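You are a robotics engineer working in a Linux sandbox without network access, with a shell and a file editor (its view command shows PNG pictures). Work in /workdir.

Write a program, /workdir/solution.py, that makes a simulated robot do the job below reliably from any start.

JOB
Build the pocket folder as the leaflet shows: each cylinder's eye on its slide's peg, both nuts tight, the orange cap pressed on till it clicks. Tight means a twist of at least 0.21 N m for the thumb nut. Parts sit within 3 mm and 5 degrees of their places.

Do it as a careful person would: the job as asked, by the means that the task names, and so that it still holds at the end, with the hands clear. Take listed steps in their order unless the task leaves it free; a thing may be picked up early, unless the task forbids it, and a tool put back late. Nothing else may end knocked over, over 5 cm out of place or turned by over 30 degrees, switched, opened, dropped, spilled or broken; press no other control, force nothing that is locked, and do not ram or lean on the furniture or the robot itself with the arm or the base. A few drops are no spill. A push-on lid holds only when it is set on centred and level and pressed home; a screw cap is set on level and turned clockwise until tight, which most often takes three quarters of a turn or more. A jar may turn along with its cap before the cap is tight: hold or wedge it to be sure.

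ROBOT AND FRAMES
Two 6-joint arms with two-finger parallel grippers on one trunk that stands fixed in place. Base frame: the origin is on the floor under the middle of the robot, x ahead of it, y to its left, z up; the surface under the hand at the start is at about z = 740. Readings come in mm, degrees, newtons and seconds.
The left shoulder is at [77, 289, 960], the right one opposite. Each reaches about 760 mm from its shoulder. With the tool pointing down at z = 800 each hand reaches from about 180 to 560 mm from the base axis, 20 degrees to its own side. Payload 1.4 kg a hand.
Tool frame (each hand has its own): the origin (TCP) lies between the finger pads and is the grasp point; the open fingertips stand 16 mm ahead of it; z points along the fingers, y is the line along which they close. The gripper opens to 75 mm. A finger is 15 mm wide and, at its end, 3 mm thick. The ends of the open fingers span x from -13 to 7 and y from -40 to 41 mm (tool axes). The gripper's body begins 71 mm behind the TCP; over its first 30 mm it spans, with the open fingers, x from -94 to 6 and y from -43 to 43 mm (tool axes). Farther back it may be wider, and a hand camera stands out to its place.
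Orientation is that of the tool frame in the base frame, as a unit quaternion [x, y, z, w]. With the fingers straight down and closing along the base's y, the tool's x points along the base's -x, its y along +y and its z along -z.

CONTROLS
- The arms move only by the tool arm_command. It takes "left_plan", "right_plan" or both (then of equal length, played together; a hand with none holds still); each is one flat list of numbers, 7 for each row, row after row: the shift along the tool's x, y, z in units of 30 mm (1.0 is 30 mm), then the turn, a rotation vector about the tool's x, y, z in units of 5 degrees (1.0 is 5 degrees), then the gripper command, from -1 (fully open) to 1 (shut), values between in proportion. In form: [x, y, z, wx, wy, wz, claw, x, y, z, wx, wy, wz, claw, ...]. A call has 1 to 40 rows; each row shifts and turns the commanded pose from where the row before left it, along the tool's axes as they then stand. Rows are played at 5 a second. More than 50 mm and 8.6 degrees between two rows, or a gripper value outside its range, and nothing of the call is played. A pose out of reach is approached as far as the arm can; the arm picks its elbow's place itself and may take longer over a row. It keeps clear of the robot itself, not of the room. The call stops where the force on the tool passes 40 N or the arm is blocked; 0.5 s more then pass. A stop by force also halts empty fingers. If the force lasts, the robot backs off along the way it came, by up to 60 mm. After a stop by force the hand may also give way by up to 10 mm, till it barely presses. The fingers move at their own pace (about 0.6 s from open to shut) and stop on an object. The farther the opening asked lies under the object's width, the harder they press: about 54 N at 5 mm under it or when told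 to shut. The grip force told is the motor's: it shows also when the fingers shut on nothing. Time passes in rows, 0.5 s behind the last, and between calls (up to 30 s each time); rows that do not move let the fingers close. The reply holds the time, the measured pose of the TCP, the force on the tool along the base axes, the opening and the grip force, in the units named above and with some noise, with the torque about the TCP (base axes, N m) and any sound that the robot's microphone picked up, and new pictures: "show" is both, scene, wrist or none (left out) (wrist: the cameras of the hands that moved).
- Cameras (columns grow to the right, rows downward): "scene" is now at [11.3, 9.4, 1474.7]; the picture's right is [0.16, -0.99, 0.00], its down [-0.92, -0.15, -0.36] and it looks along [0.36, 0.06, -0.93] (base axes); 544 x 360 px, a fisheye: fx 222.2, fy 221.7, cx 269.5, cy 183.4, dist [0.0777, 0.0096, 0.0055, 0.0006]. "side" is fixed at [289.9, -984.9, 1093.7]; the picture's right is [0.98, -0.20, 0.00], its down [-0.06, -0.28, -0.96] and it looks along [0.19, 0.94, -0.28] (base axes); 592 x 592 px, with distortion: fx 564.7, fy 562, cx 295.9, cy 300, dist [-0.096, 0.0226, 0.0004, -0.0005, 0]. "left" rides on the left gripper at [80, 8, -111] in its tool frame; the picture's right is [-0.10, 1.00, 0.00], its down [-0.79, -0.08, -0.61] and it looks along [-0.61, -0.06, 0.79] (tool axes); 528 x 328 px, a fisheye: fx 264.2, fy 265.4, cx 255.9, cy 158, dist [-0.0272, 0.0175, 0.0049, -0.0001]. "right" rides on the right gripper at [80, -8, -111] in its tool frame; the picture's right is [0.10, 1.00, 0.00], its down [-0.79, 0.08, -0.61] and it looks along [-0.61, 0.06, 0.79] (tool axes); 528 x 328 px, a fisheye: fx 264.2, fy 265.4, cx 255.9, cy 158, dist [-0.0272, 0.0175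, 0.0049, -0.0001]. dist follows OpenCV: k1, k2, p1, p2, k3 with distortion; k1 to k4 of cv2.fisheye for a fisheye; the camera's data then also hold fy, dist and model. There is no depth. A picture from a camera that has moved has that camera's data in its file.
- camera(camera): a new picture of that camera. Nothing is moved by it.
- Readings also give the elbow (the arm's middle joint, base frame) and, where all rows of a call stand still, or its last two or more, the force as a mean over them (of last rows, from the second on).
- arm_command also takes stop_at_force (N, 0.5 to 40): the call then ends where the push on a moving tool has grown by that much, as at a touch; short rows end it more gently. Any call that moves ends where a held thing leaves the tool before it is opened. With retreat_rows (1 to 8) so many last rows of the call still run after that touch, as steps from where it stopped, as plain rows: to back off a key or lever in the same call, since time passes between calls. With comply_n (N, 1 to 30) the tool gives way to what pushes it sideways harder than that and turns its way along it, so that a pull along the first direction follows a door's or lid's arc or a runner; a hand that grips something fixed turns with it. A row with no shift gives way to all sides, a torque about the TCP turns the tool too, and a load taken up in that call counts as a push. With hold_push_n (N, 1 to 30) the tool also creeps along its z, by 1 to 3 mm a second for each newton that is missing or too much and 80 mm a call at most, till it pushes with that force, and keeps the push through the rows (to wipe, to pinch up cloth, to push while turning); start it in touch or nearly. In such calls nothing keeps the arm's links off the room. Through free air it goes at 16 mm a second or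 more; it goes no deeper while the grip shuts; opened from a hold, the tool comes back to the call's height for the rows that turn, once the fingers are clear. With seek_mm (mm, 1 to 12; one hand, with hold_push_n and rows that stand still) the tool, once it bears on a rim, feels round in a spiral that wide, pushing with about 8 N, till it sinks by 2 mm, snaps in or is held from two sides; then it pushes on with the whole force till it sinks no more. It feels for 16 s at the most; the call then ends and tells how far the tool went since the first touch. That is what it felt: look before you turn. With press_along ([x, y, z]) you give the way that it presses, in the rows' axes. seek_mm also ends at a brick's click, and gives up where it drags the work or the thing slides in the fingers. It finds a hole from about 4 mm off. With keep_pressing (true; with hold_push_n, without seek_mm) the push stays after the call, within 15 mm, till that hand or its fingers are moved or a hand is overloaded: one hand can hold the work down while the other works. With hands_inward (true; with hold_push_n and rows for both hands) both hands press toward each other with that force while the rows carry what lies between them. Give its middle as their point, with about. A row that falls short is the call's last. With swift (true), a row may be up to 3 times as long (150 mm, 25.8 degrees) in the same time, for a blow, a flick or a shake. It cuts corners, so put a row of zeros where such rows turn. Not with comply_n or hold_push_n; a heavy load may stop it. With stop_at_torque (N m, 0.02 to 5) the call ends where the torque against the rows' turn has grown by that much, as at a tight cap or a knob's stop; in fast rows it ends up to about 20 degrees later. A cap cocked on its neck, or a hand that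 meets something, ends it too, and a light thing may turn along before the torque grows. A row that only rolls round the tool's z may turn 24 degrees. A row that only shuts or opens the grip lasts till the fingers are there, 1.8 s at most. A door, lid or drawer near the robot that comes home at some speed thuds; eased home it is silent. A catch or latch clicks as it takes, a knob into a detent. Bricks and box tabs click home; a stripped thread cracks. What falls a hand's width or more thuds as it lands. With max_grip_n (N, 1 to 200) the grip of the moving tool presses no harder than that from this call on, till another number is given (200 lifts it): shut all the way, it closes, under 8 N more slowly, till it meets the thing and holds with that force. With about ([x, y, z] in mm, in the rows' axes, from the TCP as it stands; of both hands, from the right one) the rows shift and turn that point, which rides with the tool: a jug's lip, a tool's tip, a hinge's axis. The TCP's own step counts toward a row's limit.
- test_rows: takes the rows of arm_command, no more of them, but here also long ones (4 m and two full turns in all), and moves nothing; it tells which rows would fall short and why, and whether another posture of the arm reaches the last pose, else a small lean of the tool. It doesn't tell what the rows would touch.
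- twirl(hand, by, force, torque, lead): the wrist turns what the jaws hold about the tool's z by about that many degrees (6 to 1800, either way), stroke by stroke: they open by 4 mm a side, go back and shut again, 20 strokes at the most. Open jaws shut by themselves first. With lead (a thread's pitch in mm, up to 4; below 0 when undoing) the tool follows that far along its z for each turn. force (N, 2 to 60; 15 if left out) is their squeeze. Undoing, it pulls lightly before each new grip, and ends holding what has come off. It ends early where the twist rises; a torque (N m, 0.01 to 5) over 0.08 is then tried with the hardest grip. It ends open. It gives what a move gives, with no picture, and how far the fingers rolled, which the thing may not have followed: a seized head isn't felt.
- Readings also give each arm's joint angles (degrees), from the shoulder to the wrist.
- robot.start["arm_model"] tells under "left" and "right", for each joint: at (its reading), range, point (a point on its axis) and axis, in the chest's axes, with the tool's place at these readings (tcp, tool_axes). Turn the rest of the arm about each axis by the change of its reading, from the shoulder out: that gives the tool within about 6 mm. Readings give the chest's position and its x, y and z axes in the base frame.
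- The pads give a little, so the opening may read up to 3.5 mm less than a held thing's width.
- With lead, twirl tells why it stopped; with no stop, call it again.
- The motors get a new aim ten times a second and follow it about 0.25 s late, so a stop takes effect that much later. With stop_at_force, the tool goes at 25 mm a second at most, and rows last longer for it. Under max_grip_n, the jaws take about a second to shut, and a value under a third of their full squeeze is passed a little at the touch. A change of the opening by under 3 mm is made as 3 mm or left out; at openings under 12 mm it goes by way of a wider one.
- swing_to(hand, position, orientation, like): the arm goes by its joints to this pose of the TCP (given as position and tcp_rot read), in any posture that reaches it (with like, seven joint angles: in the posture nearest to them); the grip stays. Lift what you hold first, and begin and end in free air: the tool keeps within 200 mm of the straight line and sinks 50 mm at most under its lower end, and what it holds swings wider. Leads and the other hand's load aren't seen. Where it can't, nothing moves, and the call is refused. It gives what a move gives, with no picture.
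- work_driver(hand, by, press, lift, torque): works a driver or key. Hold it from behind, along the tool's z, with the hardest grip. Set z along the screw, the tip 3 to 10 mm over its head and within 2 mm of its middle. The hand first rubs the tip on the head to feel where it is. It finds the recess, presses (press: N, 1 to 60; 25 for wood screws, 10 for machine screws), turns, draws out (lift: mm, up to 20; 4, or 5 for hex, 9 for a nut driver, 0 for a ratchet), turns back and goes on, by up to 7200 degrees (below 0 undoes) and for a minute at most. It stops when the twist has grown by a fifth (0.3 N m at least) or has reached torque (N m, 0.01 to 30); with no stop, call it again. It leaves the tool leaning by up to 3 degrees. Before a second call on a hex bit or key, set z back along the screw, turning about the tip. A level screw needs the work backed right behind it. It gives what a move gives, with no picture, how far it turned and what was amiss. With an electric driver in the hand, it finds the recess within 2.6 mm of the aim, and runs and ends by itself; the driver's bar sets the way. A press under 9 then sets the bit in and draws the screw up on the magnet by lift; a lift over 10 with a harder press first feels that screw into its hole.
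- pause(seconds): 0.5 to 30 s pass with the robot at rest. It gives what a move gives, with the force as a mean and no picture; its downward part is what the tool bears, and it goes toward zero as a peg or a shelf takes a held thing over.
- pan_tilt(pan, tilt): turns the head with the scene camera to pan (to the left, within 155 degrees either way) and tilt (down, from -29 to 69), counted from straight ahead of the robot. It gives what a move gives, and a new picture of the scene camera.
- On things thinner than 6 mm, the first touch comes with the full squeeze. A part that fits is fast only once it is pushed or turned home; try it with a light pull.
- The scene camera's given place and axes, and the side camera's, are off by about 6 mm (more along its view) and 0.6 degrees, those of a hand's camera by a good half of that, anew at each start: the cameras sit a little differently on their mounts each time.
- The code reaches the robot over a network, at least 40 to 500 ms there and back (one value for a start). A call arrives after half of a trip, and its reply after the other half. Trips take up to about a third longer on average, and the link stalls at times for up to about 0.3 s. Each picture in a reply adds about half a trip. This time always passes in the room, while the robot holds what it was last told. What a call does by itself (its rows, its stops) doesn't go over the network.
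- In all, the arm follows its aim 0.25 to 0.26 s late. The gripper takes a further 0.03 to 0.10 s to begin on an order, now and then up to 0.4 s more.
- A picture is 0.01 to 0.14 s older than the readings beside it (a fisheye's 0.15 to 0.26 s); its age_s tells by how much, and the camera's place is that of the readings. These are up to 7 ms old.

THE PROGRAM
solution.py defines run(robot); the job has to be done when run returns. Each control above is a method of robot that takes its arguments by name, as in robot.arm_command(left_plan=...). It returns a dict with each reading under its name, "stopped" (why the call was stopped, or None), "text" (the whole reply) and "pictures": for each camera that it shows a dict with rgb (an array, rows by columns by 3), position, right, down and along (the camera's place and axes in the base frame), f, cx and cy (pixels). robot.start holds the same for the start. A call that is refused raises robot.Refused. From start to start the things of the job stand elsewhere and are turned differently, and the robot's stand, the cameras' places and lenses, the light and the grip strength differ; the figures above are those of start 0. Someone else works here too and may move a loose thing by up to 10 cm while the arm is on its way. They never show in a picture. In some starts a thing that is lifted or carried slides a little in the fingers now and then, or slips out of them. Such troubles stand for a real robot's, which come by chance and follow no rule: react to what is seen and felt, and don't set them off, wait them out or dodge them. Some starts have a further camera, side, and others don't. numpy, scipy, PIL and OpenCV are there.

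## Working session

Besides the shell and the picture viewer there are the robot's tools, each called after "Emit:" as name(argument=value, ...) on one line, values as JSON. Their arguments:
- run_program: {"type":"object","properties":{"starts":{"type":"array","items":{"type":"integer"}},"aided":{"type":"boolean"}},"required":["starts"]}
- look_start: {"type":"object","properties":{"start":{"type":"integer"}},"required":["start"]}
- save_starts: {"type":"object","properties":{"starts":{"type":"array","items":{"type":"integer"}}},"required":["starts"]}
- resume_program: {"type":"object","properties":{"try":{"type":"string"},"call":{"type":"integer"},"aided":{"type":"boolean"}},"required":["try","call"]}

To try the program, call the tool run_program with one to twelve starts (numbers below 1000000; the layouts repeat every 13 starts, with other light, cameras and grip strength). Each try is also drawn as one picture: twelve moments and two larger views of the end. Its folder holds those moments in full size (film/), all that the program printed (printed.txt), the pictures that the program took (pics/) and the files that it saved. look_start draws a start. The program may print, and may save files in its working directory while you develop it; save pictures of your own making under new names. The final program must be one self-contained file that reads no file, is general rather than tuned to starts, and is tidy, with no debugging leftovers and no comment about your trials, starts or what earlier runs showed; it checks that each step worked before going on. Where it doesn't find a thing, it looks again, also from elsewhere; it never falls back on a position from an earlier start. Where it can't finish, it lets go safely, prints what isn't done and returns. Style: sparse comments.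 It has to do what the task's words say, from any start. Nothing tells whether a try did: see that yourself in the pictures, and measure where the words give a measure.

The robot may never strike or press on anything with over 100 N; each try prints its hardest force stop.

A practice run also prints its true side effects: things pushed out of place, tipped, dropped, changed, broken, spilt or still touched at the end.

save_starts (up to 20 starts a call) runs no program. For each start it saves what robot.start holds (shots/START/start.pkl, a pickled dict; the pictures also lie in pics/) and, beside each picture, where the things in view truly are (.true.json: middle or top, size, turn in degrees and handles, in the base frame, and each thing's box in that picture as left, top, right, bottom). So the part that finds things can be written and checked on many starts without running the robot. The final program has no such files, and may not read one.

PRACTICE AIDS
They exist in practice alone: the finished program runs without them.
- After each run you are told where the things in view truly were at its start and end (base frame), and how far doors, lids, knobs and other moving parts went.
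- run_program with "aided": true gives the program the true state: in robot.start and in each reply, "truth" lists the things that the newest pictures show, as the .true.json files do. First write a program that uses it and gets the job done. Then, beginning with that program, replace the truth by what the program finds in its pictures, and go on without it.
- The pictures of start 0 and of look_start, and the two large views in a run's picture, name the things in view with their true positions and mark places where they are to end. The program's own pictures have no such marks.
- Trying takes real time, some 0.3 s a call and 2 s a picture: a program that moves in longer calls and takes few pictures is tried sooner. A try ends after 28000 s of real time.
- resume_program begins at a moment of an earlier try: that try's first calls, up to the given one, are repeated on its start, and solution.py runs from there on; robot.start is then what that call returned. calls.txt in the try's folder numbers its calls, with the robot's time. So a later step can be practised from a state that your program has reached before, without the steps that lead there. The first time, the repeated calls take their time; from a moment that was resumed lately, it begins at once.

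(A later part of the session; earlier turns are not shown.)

```bash
cd /workdir; wc -l src/*.py; ls runs | tail -8; cat runs/032_start31/printed.txt | tail -30; tail -60 runs/032_start31/dbg.txt | cut -c1-220
```

```text
  117 src/a_geo.py
  261 src/b_shape.py
  194 src/c_view.py
  175 src/d_find.py
  277 src/e_arm.py
  219 src/f_plan.py
  681 src/g_job.py
   10 src/h_run.py
 1934 total
031_start20
031_start21
031_start22
032_start27
032_start28
032_start30
032_start31
032_start34
Trying again: the right arm fell short: stopped in row 7 (right hand): the held thing left the tool; the commanded pose is now the measured one.
Stopped: a step made no headway. Not done: 2 x cylinder, 2 x sleeve, 1 x bar, 2 x nut, 1 x cap, tightening the nuts.
   look 148 #525 1106s r [ 0.1  0.2 -0.2 -0.  -0.   0.1] pla:0.90/300 sle:0.89/44 bar?:0.60/3 nut:0.94/53 nut:0.97/85 sle:0.97/57
  explain [('cyl', np.float64(0.28), 90, False), ('cyl', np.float64(0.24), 90, False), ('cyl', np.float64(0.19), 89, False), ('cyl', np.float64(0.46), 90, False), ('cyl', np.float64(0.17), 0, False), ('cyl', np.float64(0
 new cylinder [ 535.37 -215.09  754.8 ] 0.46 90 False []
PLAN cylinder [ 535.37 -215.09  754.8 ] 26.8 right False 90.0 25.5 [ 19.  67.  56.  62. 109. -81.] [ 18.  39. 130. -43. 104.  10.]
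   look 149 #527 1113s r [-0.3  0.1  0.7 -0.   0.1 -0.1] pla:0.84/42 bar:0.96/50 nut:0.89/48 cyl:0.92/71 cap:0.89/119 sle:0.98/85 cyl?:0.45/145
  explain [('cyl', np.float64(0.11), 161, False), ('cyl', np.float64(0.1), 161, False), ('cyl', np.float64(0.23), 162, False), ('cyl', np.float64(0.13), 0, False), ('cyl', np.float64(0.24), 0, False), ('cyl', np.float64(
 gone cylinder [ 535.37 -215.09  754.8 ]
   look 150 #530 1120s r [-0.   0.2 -0.1 -0.1  0.   0.1] pla:0.89/299 sle:0.88/44 bar?:0.73/5 nut:0.94/51 nut:0.96/84 sle:0.97/57
  explain [('cyl', np.float64(0.24), 89, False), ('cyl', np.float64(0.32), 89, False), ('cyl', np.float64(0.22), 89, False), ('cyl', np.float64(0.46), 90, False), ('cyl', np.float64(0.16), 0, False), ('cyl', np.float64(0
 new cylinder [ 535.23 -215.13  754.8 ] 0.46 90 False []
PLAN cylinder [ 535.23 -215.13  754.8 ] 26.8 right False 90.0 25.5 [ 19.  67.  56.  62. 109. -81.] [ 18.  39. 130. -43. 104.  10.]
   look 151 #532 1128s r [-0.4  0.2  0.4  0.   0.  -0.1] pla:0.87/42 bar:0.96/50 nut:0.89/53 cyl:0.94/73 cap:0.92/118 sle:0.98/85 cyl?:0.43/146
  explain [('cyl', np.float64(0.11), 161, False), ('cyl', np.float64(0.13), 161, False), ('cyl', np.float64(0.23), 162, False), ('cyl', np.float64(0.12), 0, False), ('cyl', np.float64(0.11), 0, False), ('cyl', np.float64
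 new cylinder [ 536.74 -213.64  756.85] 0.26 0 False [('cylinder', np.float64(0.0))]
PLAN cylinder [ 536.74 -213.64  756.85] 12.3 right False 5.0 29.6 [ 5. 63. 58. 59. 95. 84.] [14. 50. 83. 45. 93. 54.]
   look 152 #535 1142s r [-0.3 -0.1  0.2 -0.  -0.  -0.1] pla:0.65/4 bar:0.97/58 nut:0.89/15 cyl:0.85/111 cap:0.87/91 sle:0.98/85 cyl?:0.36/170
  explain [('cyl', np.float64(0.18), 161, False), ('cyl', np.float64(0.13), 0, False), ('cyl', np.float64(0.12), 161, False), ('cyl', np.float64(0.14), 0, False), ('cyl', np.float64(0.19), 90, False), ('cyl', np.float64(
  explain [('cyl', np.float64(0.12), 89, False), ('cyl', np.float64(0.17), 90, False), ('cyl', np.float64(0.17), 89, False), ('cyl', np.float64(0.09), 161, False), ('cyl', np.float64(0.17), 89, False), ('cyl', np.float64
 gone cylinder [ 536.74 -213.64  756.85]
   look 153 #538 1149s r [-0.5 -0.3  0.2  0.1 -0.1  0.1] pla:0.88/301 sle:0.83/56 bar?:0.80/8 nut:0.97/64 nut:0.98/84 sle:0.96/51
  explain [('cyl', np.float64(0.25), 90, False), ('cyl', np.float64(0.32), 89, False), ('cyl', np.float64(0.21), 89, False), ('cyl', np.float64(0.48), 90, False), ('cyl', np.float64(0.15), 0, False), ('cyl', np.float64(0
 new cylinder [ 535.01 -214.97  754.8 ] 0.48 90 False []
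PLAN cylinder [ 535.01 -214.97  754.8 ] 26.8 right False 90.0 25.5 [ 19.  67.  55.  62. 109. -81.] [ 18.  39. 130. -43. 104.  10.]
   look 154 #540 1156s r [-0.2  0.2  0.1  0.   0.1 -0.1] pla:0.88/37 bar:0.96/51 nut:0.94/59 cyl:0.94/78 cap:0.88/118 sle:0.98/84 cyl?:0.41/146
  explain [('cyl', np.float64(0.1), 161, False), ('cyl', np.float64(0.11), 161, False), ('cyl', np.float64(0.23), 162, False), ('cyl', np.float64(0.11), 0, False), ('cyl', np.float64(0.1), 0, False), ('cyl', np.float64(0
 gone cylinder [ 535.01 -214.97  754.8 ]
   look 155 #543 1164s r [ 0.1  0.   0.  -0.   0.   0.1] pla:0.90/301 sle:0.90/48 bar?:0.70/5 nut:0.94/51 nut:0.97/85 sle:0.97/57
  explain [('cyl', np.float64(0.19), 89, False), ('cyl', np.float64(0.25), 90, False), ('cyl', np.float64(0.25), 89, False), ('cyl', np.float64(0.46), 90, False), ('cyl', np.float64(0.27), 90, False), ('cyl', np.float64(
 new cylinder [ 535.44 -214.98  754.8 ] 0.46 90 False []
PLAN cylinder [ 535.44 -214.98  754.8 ] 26.9 right False 90.0 25.5 [ 19.  67.  55.  62. 109. -80.] [ 18.  39. 130. -43. 104.  10.]
   look 156 #545 1171s r [-0.4  0.1  0.3  0.  -0.  -0. ] pla:0.89/39 bar:0.96/50 nut:0.88/53 cyl:0.91/73 cap:0.91/118 sle:0.98/84 cyl?:0.40/144
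  explain [('cyl', np.float64(0.1), 161, False), ('cyl', np.float64(0.12), 161, False), ('cyl', np.float64(0.23), 162, False), ('cyl', np.float64(0.12), 0, False), ('cyl', np.float64(0.12), 0, False), ('cyl', np.float64(
 gone cylinder [ 535.44 -214.98  754.8 ]
   look 157 #548 1179s r [ 0.1  0.1 -0.3 -0.  -0.   0.1] pla:0.87/299 sle:0.88/41 bar?:0.73/5 nut:0.94/51 nut:0.97/84 sle:0.96/57
  explain [('cyl', np.float64(0.28), 89, False), ('cyl', np.float64(0.22), 90, False), ('cyl', np.float64(0.2), 89, False), ('cyl', np.float64(0.39), 90, False), ('cyl', np.float64(0.22), 89, False), ('cyl', np.float64(0
 new cylinder [ 535.18 -215.06  754.8 ] 0.39 90 False []
PLAN cylinder [ 535.18 -215.06  754.8 ] 26.8 right False 90.0 25.5 [ 19.  67.  55.  62. 109. -81.] [ 18.  39. 130. -43. 104.  10.]
   look 158 #550 1186s r [-0.4  0.2  0.3  0.   0.  -0.1] pla:0.86/41 bar:0.96/50 nut:0.86/53 cyl:0.82/73 cap:0.85/118 sle:0.98/84 cyl?:0.38/145
  explain [('cyl', np.float64(0.11), 162, False), ('cyl', np.float64(0.1), 161, False), ('cyl', np.float64(0.24), 162, False), ('cyl', np.float64(0.11), 0, False), ('cyl', np.float64(0.25), 0, False), ('cyl', np.float64(
 new cylinder [ 537.56 -217.13  756.85] 0.25 0 False [('cylinder', np.float64(0.0))]
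PLAN cylinder [ 537.56 -217.13  756.85] 12.3 right False 5.0 29.6 [ 4. 63. 58. 59. 95. 84.] [14. 50. 83. 45. 93. 54.]
   look 159 #553 1200s r [-0.1 -0.2  0.4  0.  -0.1 -0. ] bar:0.97/58 cyl:0.82/112 cap:0.84/92 sle:0.98/86 cyl?:0.32/170
  explain [('cyl', np.float64(0.17), 162, False), ('cyl', np.float64(0.12), 0, False), ('cyl', np.float64(0.14), 0, False), ('cyl', np.float64(0.18), 90, False), ('cyl', np.float64(0.13), 161, False), ('cyl', np.float64(
  explain [('cyl', np.float64(0.18), 90, False), ('cyl', np.float64(0.14), 90, False), ('cyl', np.float64(0.16), 89, False), ('cyl', np.float64(0.12), 89, False), ('cyl', np.float64(0.1), 0, False), ('cyl', np.float64(0.
 gone cylinder [ 537.56 -217.13  756.85]
Traceback (most recent call last):
  File "solution.py", line 1928, in run
    job.build()
    ~~~~~~~~~^^
  File "solution.py", line 1900, in build
    self.carry_on()  #D
    ~~~~~~~~~~~~~^^
  File "solution.py", line 1906, in carry_on
    self.persist(self.advance, kind)
    ~~~~~~~~~~~~^^^^^^^^^^^^^^^^^^^^
  File "solution.py", line 1890, in persist
    raise Trouble("a step made no headway")
<run_path>.Trouble: a step made no headway

Stopped: a step made no headway. Not done: 2 x cylinder, 2 x sleeve, 1 x bar, 2 x nut, 1 x cap, tightening the nuts.
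```

```bash
cd /workdir; cat src/a_geo.py src/b_shape.py
```

```text
"""Builds the pocket folder: template, slides, cylinders, sleeves, bar, nuts and cap.

Lengths are in mm, angles in degrees; a pose is a 4 x 4 matrix in the base frame.
"""
import re
from functools import cache
from itertools import product

import cv2
import numpy as np
from scipy.linalg import block_diag
from scipy.spatial import ConvexHull
from scipy.spatial.transform import Rotation

TABLE, DECK = 740.0, 752.0
UP = np.array([0.0, 0.0, 1.0])
SIDE = {"left": 1.0, "right": -1.0}
LOW = np.array([-148.0, -88, 14, -88, 2, -118])
HIGH = np.array([173.0, 118, 175, 88, 178, 118])
FLIP = np.diag([-1.0, 1, -1, 1])
norm = np.linalg.norm
inv = np.linalg.inv


class Trouble(Exception):
    pass


# ---------------------------------------------------------------- geometry

def turn(axis, degrees):
    a = np.radians(np.asarray(degrees, float))
    i, j = (axis + 1) % 3, (axis + 2) % 3
    T = np.zeros(a.shape + (4, 4))
    T[..., axis, axis] = T[..., 3, 3] = 1
    T[..., i, i] = T[..., j, j] = np.cos(a)
    T[..., j, i] = np.sin(a)
    T[..., i, j] = -T[..., j, i]
    return T


def shift(x=0.0, y=0.0, z=0.0):
    T = np.tile(np.eye(4), np.broadcast(x, y, z).shape + (1, 1))
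    T[..., 0, 3], T[..., 1, 3], T[..., 2, 3] = x, y, z
    return T


def planar(x, y, z, yaw):
    return shift(x, y, z) @ turn(2, yaw)


def twist(v):
    v = np.asarray(v, float)
    T = shift(v[..., 0], v[..., 1], v[..., 2])
    T[..., :3, :3] = Rotation.from_rotvec(np.radians(v[..., 3:])).as_matrix()
    return T


def untwist(T):
    return np.concatenate([T[..., :3, 3], np.degrees(Rotation.from_matrix(T[..., :3, :3]).as_rotvec())], -1)


def carry(T, P):
    return P @ np.swapaxes(T[..., :3, :3], -1, -2) + T[..., None, :3, 3]


def unit(v):
    return v / (norm(v, axis=-1, keepdims=True) + 1e-12)


def bearing(v):
    return np.degrees(np.arctan2(v[..., 1], v[..., 0]))


def wrap(degrees):
    return (degrees + 180) % 360 - 180


def tilt(T):
    return np.degrees(np.arccos(np.clip(T[..., 2, 2], -1, 1)))


def pointing(heading, lean, roll=0.0):
    return turn(2, heading) @ turn(1, -np.asarray(lean, float)) @ turn(2, roll) @ FLIP


def links(s, q):
    """Frames of the shoulder, the elbow, the fourth joint, the wrist and the tool."""
    q = np.moveaxis(q, -1, 0)
    shoulder = planar(60, 300 * s, 960, -s * q[0]) @ shift(20) @ turn(1, q[1])
    elbow = shoulder @ shift(z=264) @ turn(1, q[2] - 90)
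    fourth = elbow @ shift(245, 0, 60) @ turn(1, q[3] - 90)
    wrist = fourth @ shift(z=-74) @ turn(0, s * (q[4] - 90))
    return shoulder, elbow, fourth, wrist, wrist @ turn(2, s * q[5]) @ FLIP @ shift(44, 0, 166.3)


def forward(s, q):
    return links(s, q)[4]


def inverse(s, T):
    """Joint angles for a tool pose; out of reach, the elbow's angle falls under its limit."""
    w = (T @ [-44, 0, -166.3, 1])[..., :3] - [60, 300 * s, 960]
    azimuth = bearing(w)
    A = turn(2, -azimuth) @ T @ FLIP
    pitch = np.arctan2(A[..., 0, 2], A[..., 2, 2])
    r = np.hypot(w[..., 0], w[..., 1]) - 20 + 74 * np.sin(pitch)
    z = w[..., 2] + 74 * np.cos(pitch)
    a, b = 264.0, np.hypot(245, 60)
    bend = np.arccos(np.clip((r * r + z * z - a * a - b * b) / (2 * a * b), -1, 1))
    q2 = np.arctan2(r, z) - np.arctan2(b * np.sin(bend), a + b * np.cos(bend))
    q3 = bend + np.arctan2(60, 245) - np.maximum(np.hypot(r, z) - a - b, 0) / 30
    q5 = np.pi / 2 - s * np.arcsin(np.clip(A[..., 1, 2], -1, 1))
    q6 = s * np.arctan2(A[..., 1, 0], A[..., 1, 1])
    return np.degrees(np.stack([-s * np.radians(azimuth), q2, q3, pitch + np.pi - q2 - q3, q5, q6], -1))


# ---------------------------------------------------------------- shapes

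class Shape:
    """Convex solids, with points along their edges for fitting and for clearance."""

    def __init__(self, step=3.0):
        self.step = step
        self.edges, self.rounds, self.planes, self.corners, self.paints, self.cloud = [], [], [], [], [], []

    def along(self, a, b, step):
        count = max(1, int(norm(b - a) / step))
        return a + (np.arange(count)[:, None] + 0.5) / count * (b - a)

    def edge(self, points, tangent, face, other):
        self.edges.append(np.hstack(np.broadcast_arrays(points, tangent, face, other)))

    def solid(self, corners, paint="", sharp=True):
        hull = ConvexHull(np.array(corners, float))
        self.planes.append(np.unique(hull.equations.round(4) + 0.0, axis=0))
        self.corners.append(hull.points)
        self.paints.append(paint)
        self.cloud.append(hull.points)
        for i, neighbours in enumerate(hull.neighbors):
            for j in neighbours[neighbours > i]:
                face, other = hull.equations[[i, j], :3]
                if face @ other < 0.999:
                    a, b = hull.points[np.intersect1d(hull.simplices[i], hull.simplices[j])]
                    self.cloud.append(self.along(a, b, 2 * self.step))
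                    if sharp and norm(b - a) > 4:
                        self.edge(self.along(a, b, self.step * (1 + norm(b - a) / 120)), unit(b - a), face, other)

    def prism(self, outline, z0, z1, paint="", at=np.eye(4), sharp=True):
        self.solid(carry(at, np.array([(x, y, z) for x, y in outline for z in (z0, z1)], float)), paint, sharp)

    def box(self, x0, x1, y0, y1, z0, z1, paint="", at=np.eye(4), sharp=True):
        self.prism([(x0, y0), (x1, y0), (x1, y1), (x0, y1)], z0, z1, paint, at, sharp)

    def ring(self, x, y, r, z, up=1, hole=False):
        a = np.linspace(0, 2 * np.pi, max(10, int(8 * r / self.step)), endpoint=False)
        out = np.c_[np.cos(a), np.sin(a), 0 * a]
        self.edge(out * r + [x, y, z], np.cross(UP, out), UP * up, UP * up if hole else out)

    def tube(self, a, b, r, paint=""):
        a, b = np.array(a, float), np.array(b, float)
        axis = unit(b - a)
        self.rounds.append(np.hstack(np.broadcast_arrays(self.along(a, b, 0.7 * self.step), axis, np.full(3, float(r)))))
        across = np.cross(axis, [0, 1, 0])
        w = np.arange(12) * np.pi / 6
        rim = r * (np.outer(np.cos(w), across) + np.outer(np.sin(w), np.cross(axis, across)))
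        self.solid(np.vstack([a + rim, b + rim]), paint, False)

    def pillar(self, x, y, r, z0, z1, paint=""):
        self.tube((x, y, z0), (x, y, z1), r, paint)
        self.ring(x, y, r, z1)
        self.ring(x, y, r, z0, -1)

    def bore(self, x, y, r, z0, z1):
        self.ring(x, y, r, z1, 1, True)
        self.ring(x, y, r, z0, -1, True)

    def finish(self):
        self.edges = np.vstack(self.edges + [np.zeros((0, 12))])
        self.rounds = np.vstack(self.rounds + [np.zeros((0, 9))])
        self.cloud = np.vstack(self.cloud)
        most = max(map(len, self.planes))
        self.planes = np.array([np.resize(p, (most, 4)) for p in self.planes])
        self.centres = np.array([c.mean(0) for c in self.corners])
        self.radii = np.array([norm(c - c.mean(0), axis=1).max() for c in self.corners])
        self.middle = (self.cloud.min(0) + self.cloud.max(0)) / 2
        self.radius = norm(self.cloud - self.middle, axis=1).max()
        return self

    def contour(self, eye):
        """Points and tangents of the edges that face the eye."""
        to_eye = eye - self.edges[:, :3]
        front = np.maximum((to_eye * self.edges[:, 6:9]).sum(1), (to_eye * self.edges[:, 9:]).sum(1)) > 0
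        centre, axis, r = self.rounds[:, :3], self.rounds[:, 3:6], self.rounds[:, 6:7]
        v = eye - centre
        v -= axis * (v * axis).sum(1, keepdims=True)
        k = np.minimum(r / (norm(v, axis=1, keepdims=True) + 1e-9), 1)
        aside = np.cross(axis, unit(v)) * np.sqrt(1 - k * k)
        points = [self.edges[front, :3], centre + r * (k * unit(v) + aside), centre + r * (k * unit(v) - aside)]
        return np.vstack(points), np.vstack([self.edges[front, 3:6], axis, axis])

    def hides(self, eye, points, grow):
        ray, to = unit(points - eye), self.centres - eye
        p, s = np.nonzero((to * to).sum(1) - np.maximum(ray @ to.T, 0) ** 2 < (self.radii + 2) ** 2)
        slope = np.einsum("nfk,nk->nf", self.planes[s, :, :3], points[p] - eye)
        t = (grow - self.planes @ np.r_[eye, 1])[s] / np.where(np.abs(slope) < 1e-9, 1e-9, slope)
        enter, leave = np.where(slope <= -1e-9, t, -1e9).max(1), np.where(slope > -1e-9, t, 1e9).min(1)
        return np.isin(np.arange(len(points)), p[(enter < leave) & (enter < 1) & (leave > 0)])

    def distance(self, points, far):
        points = points[norm(points - self.middle, axis=1) < self.radius + far]
        p, s = np.nonzero(norm(points[:, None] - self.centres, axis=2) < self.radii + far)
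        heights = np.einsum("nfk,nk->nf", self.planes[s, :, :3], points[p]) + self.planes[s, :, 3]
        return heights.max(1).min(initial=far)


POSTS = [planar(-56.8, 162.1, 0, 90), planar(-56.8, -162.1, 0, -90),
         planar(102.5, 74.6, 0, 25.8), planar(102.5, -74.6, 0, -25.8)]
STUDS = [(-2.7, 98.05), (-2.7, -98.05)]
STUD_TOP, PLATE_HALF = 45.6, (130.7, 184.7)
KNOB = (-104.7, -135.1)
CYLINDER_HOLE, CYLINDER_EYE, SLIDE_PEG = 24.5, -29.5, 17.9
ROUND = "sleeve", "nut", "cap"


def make_shapes():
    names = "plate", "leaflet", "template", "long slide", "short slide", "cylinder", "sleeve", "bar", "nut", "cap"
    shapes = {name: Shape(4.0 if name == "leaflet" else 2.0 if name in ROUND else 3.0) for name in names}
    s = shapes["plate"]
    s.box(-130.7, 130.7, -184.7, 184.7, -12, 0, "deck")
    label = np.array([[-120.9, 80.4, 0], [-104, 80.4, 0], [-104, 155.7, 0], [-120.9, 155.7, 0]])
    for a, b in zip(label, np.roll(label, 1, 0)):
        s.edge(s.along(a, b, 4), unit(b - a), UP, UP)
    s.prism(label[:, :2], -1, 0, sharp=False)
    for k, (x, y) in zip((1, -1), STUDS):
        s.pillar(117.8, 170 * k, 5, 0, 3.4)
        s.pillar(-117.8, 170 * k, 5, 0, 3.4)
        s.pillar(-87.7, 38 * k, 3.8, 0, 8.3)
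        s.pillar(x, y, 2.92, 0, 32.15)
        s.pillar(x, y, 2.7, 32.15, STUD_TOP)
    for post in POSTS:
        s.pillar(*post[:2, 3], 2.9, 0, 19.4)
        s.box(-79.5, -47.9, 12, 16.7, 0, 5.6, at=post)
        s.box(-79.5, -47.9, -16.7, -12, 0, 5.6, at=post)
    s.pillar(*KNOB, 5.75, 0, 9.4)
    shapes["leaflet"].solid([(x, y, z) for y in (-210, 210) for x, z in ((0, 0), (152.5, 264), (190, 0))])
    s = shapes["template"]
    s.prism([(-61.9, -68.8), (61.9, -68.8), (61.9, 38.4), (0, 68.8), (-61.9, 38.4)], 0, 2.7, "white")
    s.box(-7.5, 7.5, -40.4, 50.4, 2.7, 20, "black")
    s.bore(38, -46, 4.6, 0, 2.7)
    s.bore(-38, -46, 4.6, 0, 2.7)
    for name, half in ("long slide", 48), ("short slide", 26.9):
        s = shapes[name]
        s.box(-26.5, -8.4, -half, half, 0, 3.2, "brass")
        s.box(-15.9, 26.4, -10.75, 10.75, 0, 13.3, "brass")
        s.pillar(SLIDE_PEG, 0, 2.6, 13.3, 24.2)
    s = shapes["cylinder"]
    s.box(-3.3, 36.4, -14.8, 14.8, 0, 25.5, "blue")
    s.bore(CYLINDER_HOLE, 0, 3.55, 0, 25.5)
    s.pillar(7.4, 0, 4.1, 25.5, 33.7)
    s.pillar(CYLINDER_EYE, 0, 7.2, 14.7, 22.7)
    s.bore(CYLINDER_EYE, 0, 3.45, 14.7, 22.7)
    s.tube((CYLINDER_EYE + 7.2, 0, 19), (-3.3, 0, 19), 2.1)
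    s = shapes["bar"]
    s.box(-111.9, 111.9, -11.9, 11.9, 0, 9.4, "red")
    s.bore(98.05, 0, 3.7, 0, 9.4)
    s.bore(-98.05, 0, 3.7, 0, 9.4)
    s = shapes["sleeve"]
    s.pillar(0, 0, 9.05, 0, 21.55, "white")
    s.bore(0, 0, 3.25, 0, 21.55)
    s = shapes["nut"]
    s.pillar(0, 0, 8.2, 0, 3.85, "black")
    s.pillar(0, 0, 13.65, 3.85, 14.85, "black")
    s.bore(0, 0, 3.1, 0, 14.85)
    s = shapes["cap"]
    s.pillar(0, 0, 9.93, 0, 21.95, "orange")
    s.tube((0, 0, 22), (0, 0, 24.05), 8.05, "orange")
    s.ring(0, 0, 8.05, 24.05)
    s.ring(0, 0, 6.2, 0, -1, True)
    return {name: s.finish() for name, s in shapes.items()}


SHAPES = make_shapes()
HANDS = {}
# A finger's sections from its tip back: z, least x, inner y, outer y.
FINGER = [(16, -3, 0, 2.8), (-10.9, -30, 0.9, 7.5), (-42, -66, 3, 20.5), (-50, -95, 3, 22), (-68, -95, 3, 22)]


def hand_shape(side, opening):
    key = side, round(opening)
    if key not in HANDS:
        s = Shape(2.5)
        for k in 1, -1:
            for pair in zip(FINGER, FINGER[1:]):
                s.solid([(x, k * (key[1] / 2 + y), z) for z, least, *ys in pair for x in (least, 7) for y in ys], "finger", False)
        s.step = 5.0
        s.box(-95, 7, -43, 43, -85, -66, "body", sharp=False)
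        s.box(-95, -16, -28, 28, -190, -85, sharp=False)
        s.box(-16, 80, 8 * side - 5, 8 * side + 5, -124, -113, sharp=False)
        s.step = 2.5
        s.box(-12, 12, -13, 13, -24, 0, at=shift(80, 8 * side, -110.4) @ turn(1, -37.8), sharp=False)
        HANDS[key] = s.finish()
    return HANDS[key]


def finger_outline(opening):
    """The edges of the fingers that the hand's own camera sees against the room."""
    s = Shape(2.0)
    s.box(-1, 1, -1, 1, -200, -198, sharp=False)
    line = np.array([(-44, 2.6, -23.5), (-29, 0.95, -10), (-3, -0.15, 16), (7, 0.25, 16), (7, 2.8, 16), (7, 7.5, -10.9), (7, 20.5, -42)])
    for k in 1, -1:
        points = (line + [0, opening / 2, 0]) * [1, k, 1]
            s.edge(s.along(a, b, s.step), unit(b - a), -UP, -UP)
    return s.finish()


class Thing:
    def __init__(self, kind, pose, shape=None, quality=0.0):
        self.kind, self.pose, self.shape = kind, pose, shape or SHAPES[kind]
        self.seat, self.quality, self.propped = None, quality, False

    @property
    def askew(self):
        return self.propped or tilt(self.pose) > 5

    @property
    def middle(self):
        return (self.pose @ np.r_[self.shape.middle, 1])[:3]

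    @property
    def bottom(self):
        return carry(self.pose, self.shape.cloud)[:, 2].min()

    def at(self, pose):
        return Thing(self.kind, pose, self.shape)


# How else a part may lie after a fall: its turn, the regrasps to stand it up, and how far off it may be set down so.
TUMBLES = {"cylinder": [(turn(1, 90), 1, 20), (turn(0, 90), 1.5, 30), (turn(0, -90), 1.5, 30), (turn(1, 162), 2, 15)],
           "sleeve": [(turn(1, 90), 1, 30)],
           "nut": [(turn(1, 90), 1, 12), (turn(1, 180), 2, 30)],
           "cap": [(turn(1, 90), 1, 30), (turn(1, 180), 2, 30)]}


def rests(kind):
    return [(np.eye(4), 0, 28)] + TUMBLES.get(kind, [])


def grounded(kind, T):
    """The pose moved so that the part lies on z = 0 with its middle over the origin."""
    thing = Thing(kind, T)
    return shift(*-thing.middle[:2], -thing.bottom) @ T


def off_rest(kind, T, rest):
    if kind == "sleeve":
        return np.abs(np.minimum(tilt(T), 180 - tilt(T)) - tilt(rest))
    return np.abs(tilt(T) - tilt(rest)) if kind in ROUND else tilt(T @ inv(rest))


def settled(kind, T):
    """The pose into which a part falls when it is let go of, and the regrasps that are then left."""
    rest, regrasps, _ = min(rests(kind), key=lambda rest: off_rest(kind, T, rest[0]))
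    yaw = bearing(T[:3, 2]) if kind in ROUND else bearing((T @ inv(rest))[:3, 0])
    return grounded(kind, turn(2, yaw) @ rest), regrasps


def clearance(thing, others, far=12.0):
    least = far
    for other in others:
        if norm(thing.middle - other.middle) < thing.shape.radius + other.shape.radius + least:
            T = inv(other.pose) @ thing.pose
            least = other.shape.distance(carry(T, thing.shape.cloud), least)
            least = thing.shape.distance(carry(inv(T), other.shape.cloud), least)
    return least
```

```bash
cd /workdir; cat src/d_find.py
```

```text
# ---------------------------------------------------------------- finding things

FAMILIES = {"blue": ["cylinder"], "brass": ["long slide", "short slide"], "red": ["bar"], "orange": ["cap"],
            "grey": ["template"], "black": ["nut"], "white": ["sleeve"]}
WARM = "brass", "orange", "red"
TABLE_TINT = np.array([0.9, 1.0, 0.93], np.float32)


def grown(mask, pixels):
    return cv2.dilate(mask.astype(np.uint8), np.ones((2 * pixels + 1,) * 2)) > 0


def lying_doubt(thing, mm, degrees):
    """How far off a loose part may be, in its own frame: along the ground, or every way if it may be propped up."""
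    spin = 0 if thing.kind in ROUND and abs(thing.pose[2, 2]) > 0.99 else degrees
    change = frame_change(inv(thing.pose) @ shift(*thing.middle))
    return change @ sigmas(mm, mm, *np.array([mm / 2, degrees, degrees]) * thing.propped, spin) @ change.T


def level_at(plate, place):
    return DECK if (np.abs(carry(inv(plate.pose), place[None])[0, :2]) < PLATE_HALF).all() else TABLE


def find_plate(view):
    xs, ys = np.arange(200, 900, 4.0), np.arange(-700, 700, 4.0)
    uv = view.pixels(np.stack(np.broadcast_arrays(xs[:, None], ys[None], DECK), -1))
    colours, shown = cv2.remap(view.soft, uv.astype(np.float32), None, cv2.INTER_LINEAR) + 1, view.shows(uv)
    r, g, b = np.moveaxis(colours / np.median(colours[shown], axis=0), -1, 0)
    bluish = shown & (b > 1.1 * g) & (b > 1.06 * r) & (b > 0.5) & (r > 0.35)
    u, v = np.mgrid[-60:61, -60:61] * 4.0
    best = 0.4, None
    for yaw in range(-45, 46, 3):
        a, b = np.abs(carry(turn(2, -yaw), np.stack([u, v, 0 * u], -1))[..., :2]).transpose(2, 0, 1)
        inner, outer = (a < 131) & (b < 185), (a < 151) & (b < 205)
        score = cv2.filter2D(bluish.astype(np.float32), -1, (2.0 * inner - outer) / inner.sum())
        i, j = np.unravel_index(score.argmax(), score.shape)
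        if score[i, j] > best[0]:
            best = score[i, j], Thing("plate", planar(xs[i], ys[j], DECK, yaw))
    if best[1] and fit(view, sigmas(0, 0, 0, 0.5, 0.5, 0.5), [], {best[1]: sigmas(6, 6, 0, 0, 0, 2)})[1][best[1]][0] > 0.55:
        return best[1]


def find_leaflet(view, plate):
    best = 0.4, None
    for x in 170, 230:
        for y in range(-240, 241, 60):
            leaflet = Thing("leaflet", plate.pose @ shift(x, y, TABLE - DECK))
            support = fit(view, sigmas(0, 0, 0, 0.1, 0.1, 0.1), [], {leaflet: sigmas(25, 30, 0, 0, 0, 8)})[1][leaflet][0]
            if support > best[0]:
                best = support, leaflet
    return best[1]


def paint_masks(view, plate, known):
    """The pixels of each paint, those where a loose part could show, and those that are taken up."""
    ground = view.ground(view.grid, TABLE)
    x, y = ground[..., 0], np.abs(ground[..., 1])
    free = view.free & (x > 100) & (x < 950) & (y < 800) & (norm(ground - view.pose[:3, 3], axis=2) < 800)
    free &= ~grown(view.silhouette(BODY) | view.silhouette(plate, ("",)), 1)
    taken = np.any([grown(view.silhouette(thing), 1) for thing in known] + [~free], axis=0)
    bare = ~taken & ~view.silhouette(plate) & (x < 800) & (y < 600)
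    if bare.sum() < 3000:
        return {}, free, taken
    colours = cv2.GaussianBlur(view.soft, (0, 0), 0.7) / np.median(view.soft[bare], axis=0) * TABLE_TINT
    r, g, b = np.moveaxis(colours, -1, 0)
    warm, hue = (r - b > 0.16 * r) & (r > 0.93 * g) & (r > 0.3), (g - b) / np.maximum(r - b, 0.01)
    blue = (b - r > 0.3 * b) & (b > 0.3) & (b > g)
    black = (np.maximum(r, b) < 0.58) & ~warm & ~blue
    white = (np.abs(2 * g - r - b) < 0.09 * g) & (np.abs(r - b) < 0.08 * g) & ~black
    masks = {"blue": blue, "brass": warm & (hue > 0.58), "orange": warm & (hue > 0.27) & (hue < 0.58),
             "red": warm & (hue < 0.27), "black": black, "white": white, "grey": black | white}
    return masks, free, taken


def overlap(seen, blob, free):
    return (seen & blob).sum() / ((seen & free | blob).sum() + 0.25 * (seen & ~free).sum())


def match(view, thing, paints, blob, free):
    """Slides the thing till its painted silhouette is centred on the blob; returns their overlap."""
    target = view.ground(np.argwhere(blob).mean(0)[::-1], thing.middle[2])
    thing.pose = shift(*target - thing.middle) @ thing.pose
    for _ in range(4):
        seen = view.silhouette(thing, paints)
        moments = cv2.moments((seen & free).view(np.uint8))
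        if moments["m00"] == 0:
            return 0.0
        miss = target - view.ground(np.array([moments["m10"], moments["m01"]]) / moments["m00"], target[2])
        if norm(miss) < 1.5:
            break
        thing.pose = shift(*miss) @ thing.pose
    return overlap(seen, blob, free)


def gauged(view, part, scene, fallen=False):
    """The part itself, or its likeness if the edges say so: the slide of the other length, a nut or a cap the other way up."""
    others, likeness = [t for t in scene if t is not part], part
    if "slide" in part.kind:
        P, uv, normal, weight, _ = view.outline(Thing("long slide", part.pose), others)
        outer = np.abs(P[:, 1]) > 31
        if weight[outer].sum() > 10:
            offset, clear = view.search(uv[outer], normal[outer], 3)
            share = np.average(clear * (np.abs(offset) < 1.5), weights=weight[outer])
            kind = "long slide" if share > 0.7 else "short slide" if share < 0.25 else part.kind
            likeness = part if kind == part.kind else Thing(kind, part.pose)
    elif fallen and part.kind in ("nut", "cap"):
        ways = [part.at(part.pose), part.at(part.pose @ shift(z=2 * part.shape.middle[2]) @ FLIP)]
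        supports = [fit(view, np.zeros((6, 6)), [], {way: lying_doubt(way, 3, 3)}, others)[1][way] for way in ways]
        same, other = [(share - 0.5) * weight for share, weight in supports]
        dbg('  flip?', part.kind, round(tilt(part.pose)), round(same), round(other))  #D
        likeness = ways[1] if other > same + 7 else part
    likeness.quality, likeness.propped = part.quality, part.propped
    return likeness


def outlined(view, template, known):
    """The patches on the template's bright face that strange edges enclose."""
    face = ~grown(~view.silhouette(template, ("white",)), 3)
    face &= ~grown(np.any([view.silhouette(t, ("", "black", "brass") if t.kind in ("plate", "template") else None) for t in known], axis=0), 4)
    count, labels = cv2.connectedComponents(grown(face & view.free & (view.chamfer().min(0) == 0), 2).astype(np.uint8))
    patches = np.zeros(face.shape, np.uint8)
    for k in range(1, count):
        cv2.fillConvexPoly(patches, cv2.convexHull(np.argwhere(labels == k)[:, ::-1]), 1)
    return ~grown(patches == 0, 2)


def explain(view, blob, free, kinds, paints, level, scene, fallen):
    """The part that best accounts for a blob. A fallen one may have tumbled, or lean on something."""
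    def judge(thing, mm, degrees):
        support, weight = fit(view, np.zeros((6, 6)), [], {thing: lying_doubt(thing, mm, degrees)}, scene)[1][thing]
        thing.quality = support * overlap(view.silhouette(thing, paints), blob, free) * view.share(thing) * weight / (weight + 8)

    guesses = []
    for kind in kinds:
        for rest, *_ in rests(kind)[:None if fallen else 1]:
            span = 1 if kind in ROUND and abs(rest[2, 2]) > 0.9 else 180 if kind in ("bar", "sleeve") else 360
            things = [Thing(kind, planar(0, 0, level, yaw) @ grounded(kind, rest)) for yaw in range(0, span, 10)]
            overlaps = np.array([match(view, t, paints, blob, free) for t in things])
            peaks = (overlaps >= np.roll(overlaps, 1)) & (overlaps >= np.roll(overlaps, -1)) & (overlaps > (0.35 if fallen else 0.45))
            guesses += [(overlaps[i], things[i]) for i in np.flatnonzero(peaks)]
    things = [thing for _, thing in sorted(guesses, key=lambda guess: -guess[0])[:10 if fallen else 4]]
    for thing in things:
        thing.propped = fallen and clearance(thing, scene) < 6
        for mm, degrees in ((12, 14), (5, 6), (3, 3)) if thing.propped else ((3, 5),):
            judge(thing, mm, degrees)
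    if fallen: dbg('  explain', [(t.kind[:3], round(t.quality, 2), int(tilt(t.pose)), t.propped) for t in things])  #D
    return max(things, key=lambda t: t.quality, default=None)


def spot(view, plate, known, fallen):
    """The parts that the picture shows besides the known things. The fallen kinds may lie on top of these."""
    masks, anywhere, taken = paint_masks(view, plate, known)
    found = []
    for paint, kinds in FAMILIES.items() if masks else ():
        paints, fell = ("white", "black") if paint == "grey" else (paint,), bool(fallen & set(kinds))
        alike = ("",) + (WARM if paint in WARM else paints)
        free = anywhere & ~np.any([grown(view.silhouette(t, alike), 2) for t in known + found], axis=0) if fell else ~taken
        mask = masks[paint] & free
        for template in [t for t in known if t.kind == "template" and paint == "white" and fell]:
            patches = outlined(view, template, known + [plate])
            mask, free = mask | patches, free | grown(patches, 3)
        mask = cv2.morphologyEx(mask.astype(np.uint8), cv2.MORPH_CLOSE, np.ones((3, 3)))
        count, labels, stats, centres = cv2.connectedComponentsWithStats(cv2.morphologyEx(mask, cv2.MORPH_OPEN, np.ones((2, 2))))
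        for k in np.flatnonzero(stats[1:, cv2.CC_STAT_AREA] > 25) + 1:
            place, blob = view.ground(centres[k], TABLE + 8), labels == k
            area = blob.sum() * (norm(place - view.pose[:3, 3]) / view.focal[0] / SHAPES[kinds[0]].radius) ** 2
            ring = grown(blob, 6) & ~grown(blob, 3) & ~taken
            if 0.12 < area < 4.5 and np.any([mask[ring] for mask in masks.values()], axis=0).sum() <= 0.4 * ring.sum():
                thing = explain(view, blob, free, kinds, paints, level_at(plate, place), known + [plate], fell)
                if thing and thing.quality > 0.25:
                    found.append(gauged(view, thing, known, fell))
                    taken = taken | grown(view.silhouette(found[-1]), 1)
    return found
```

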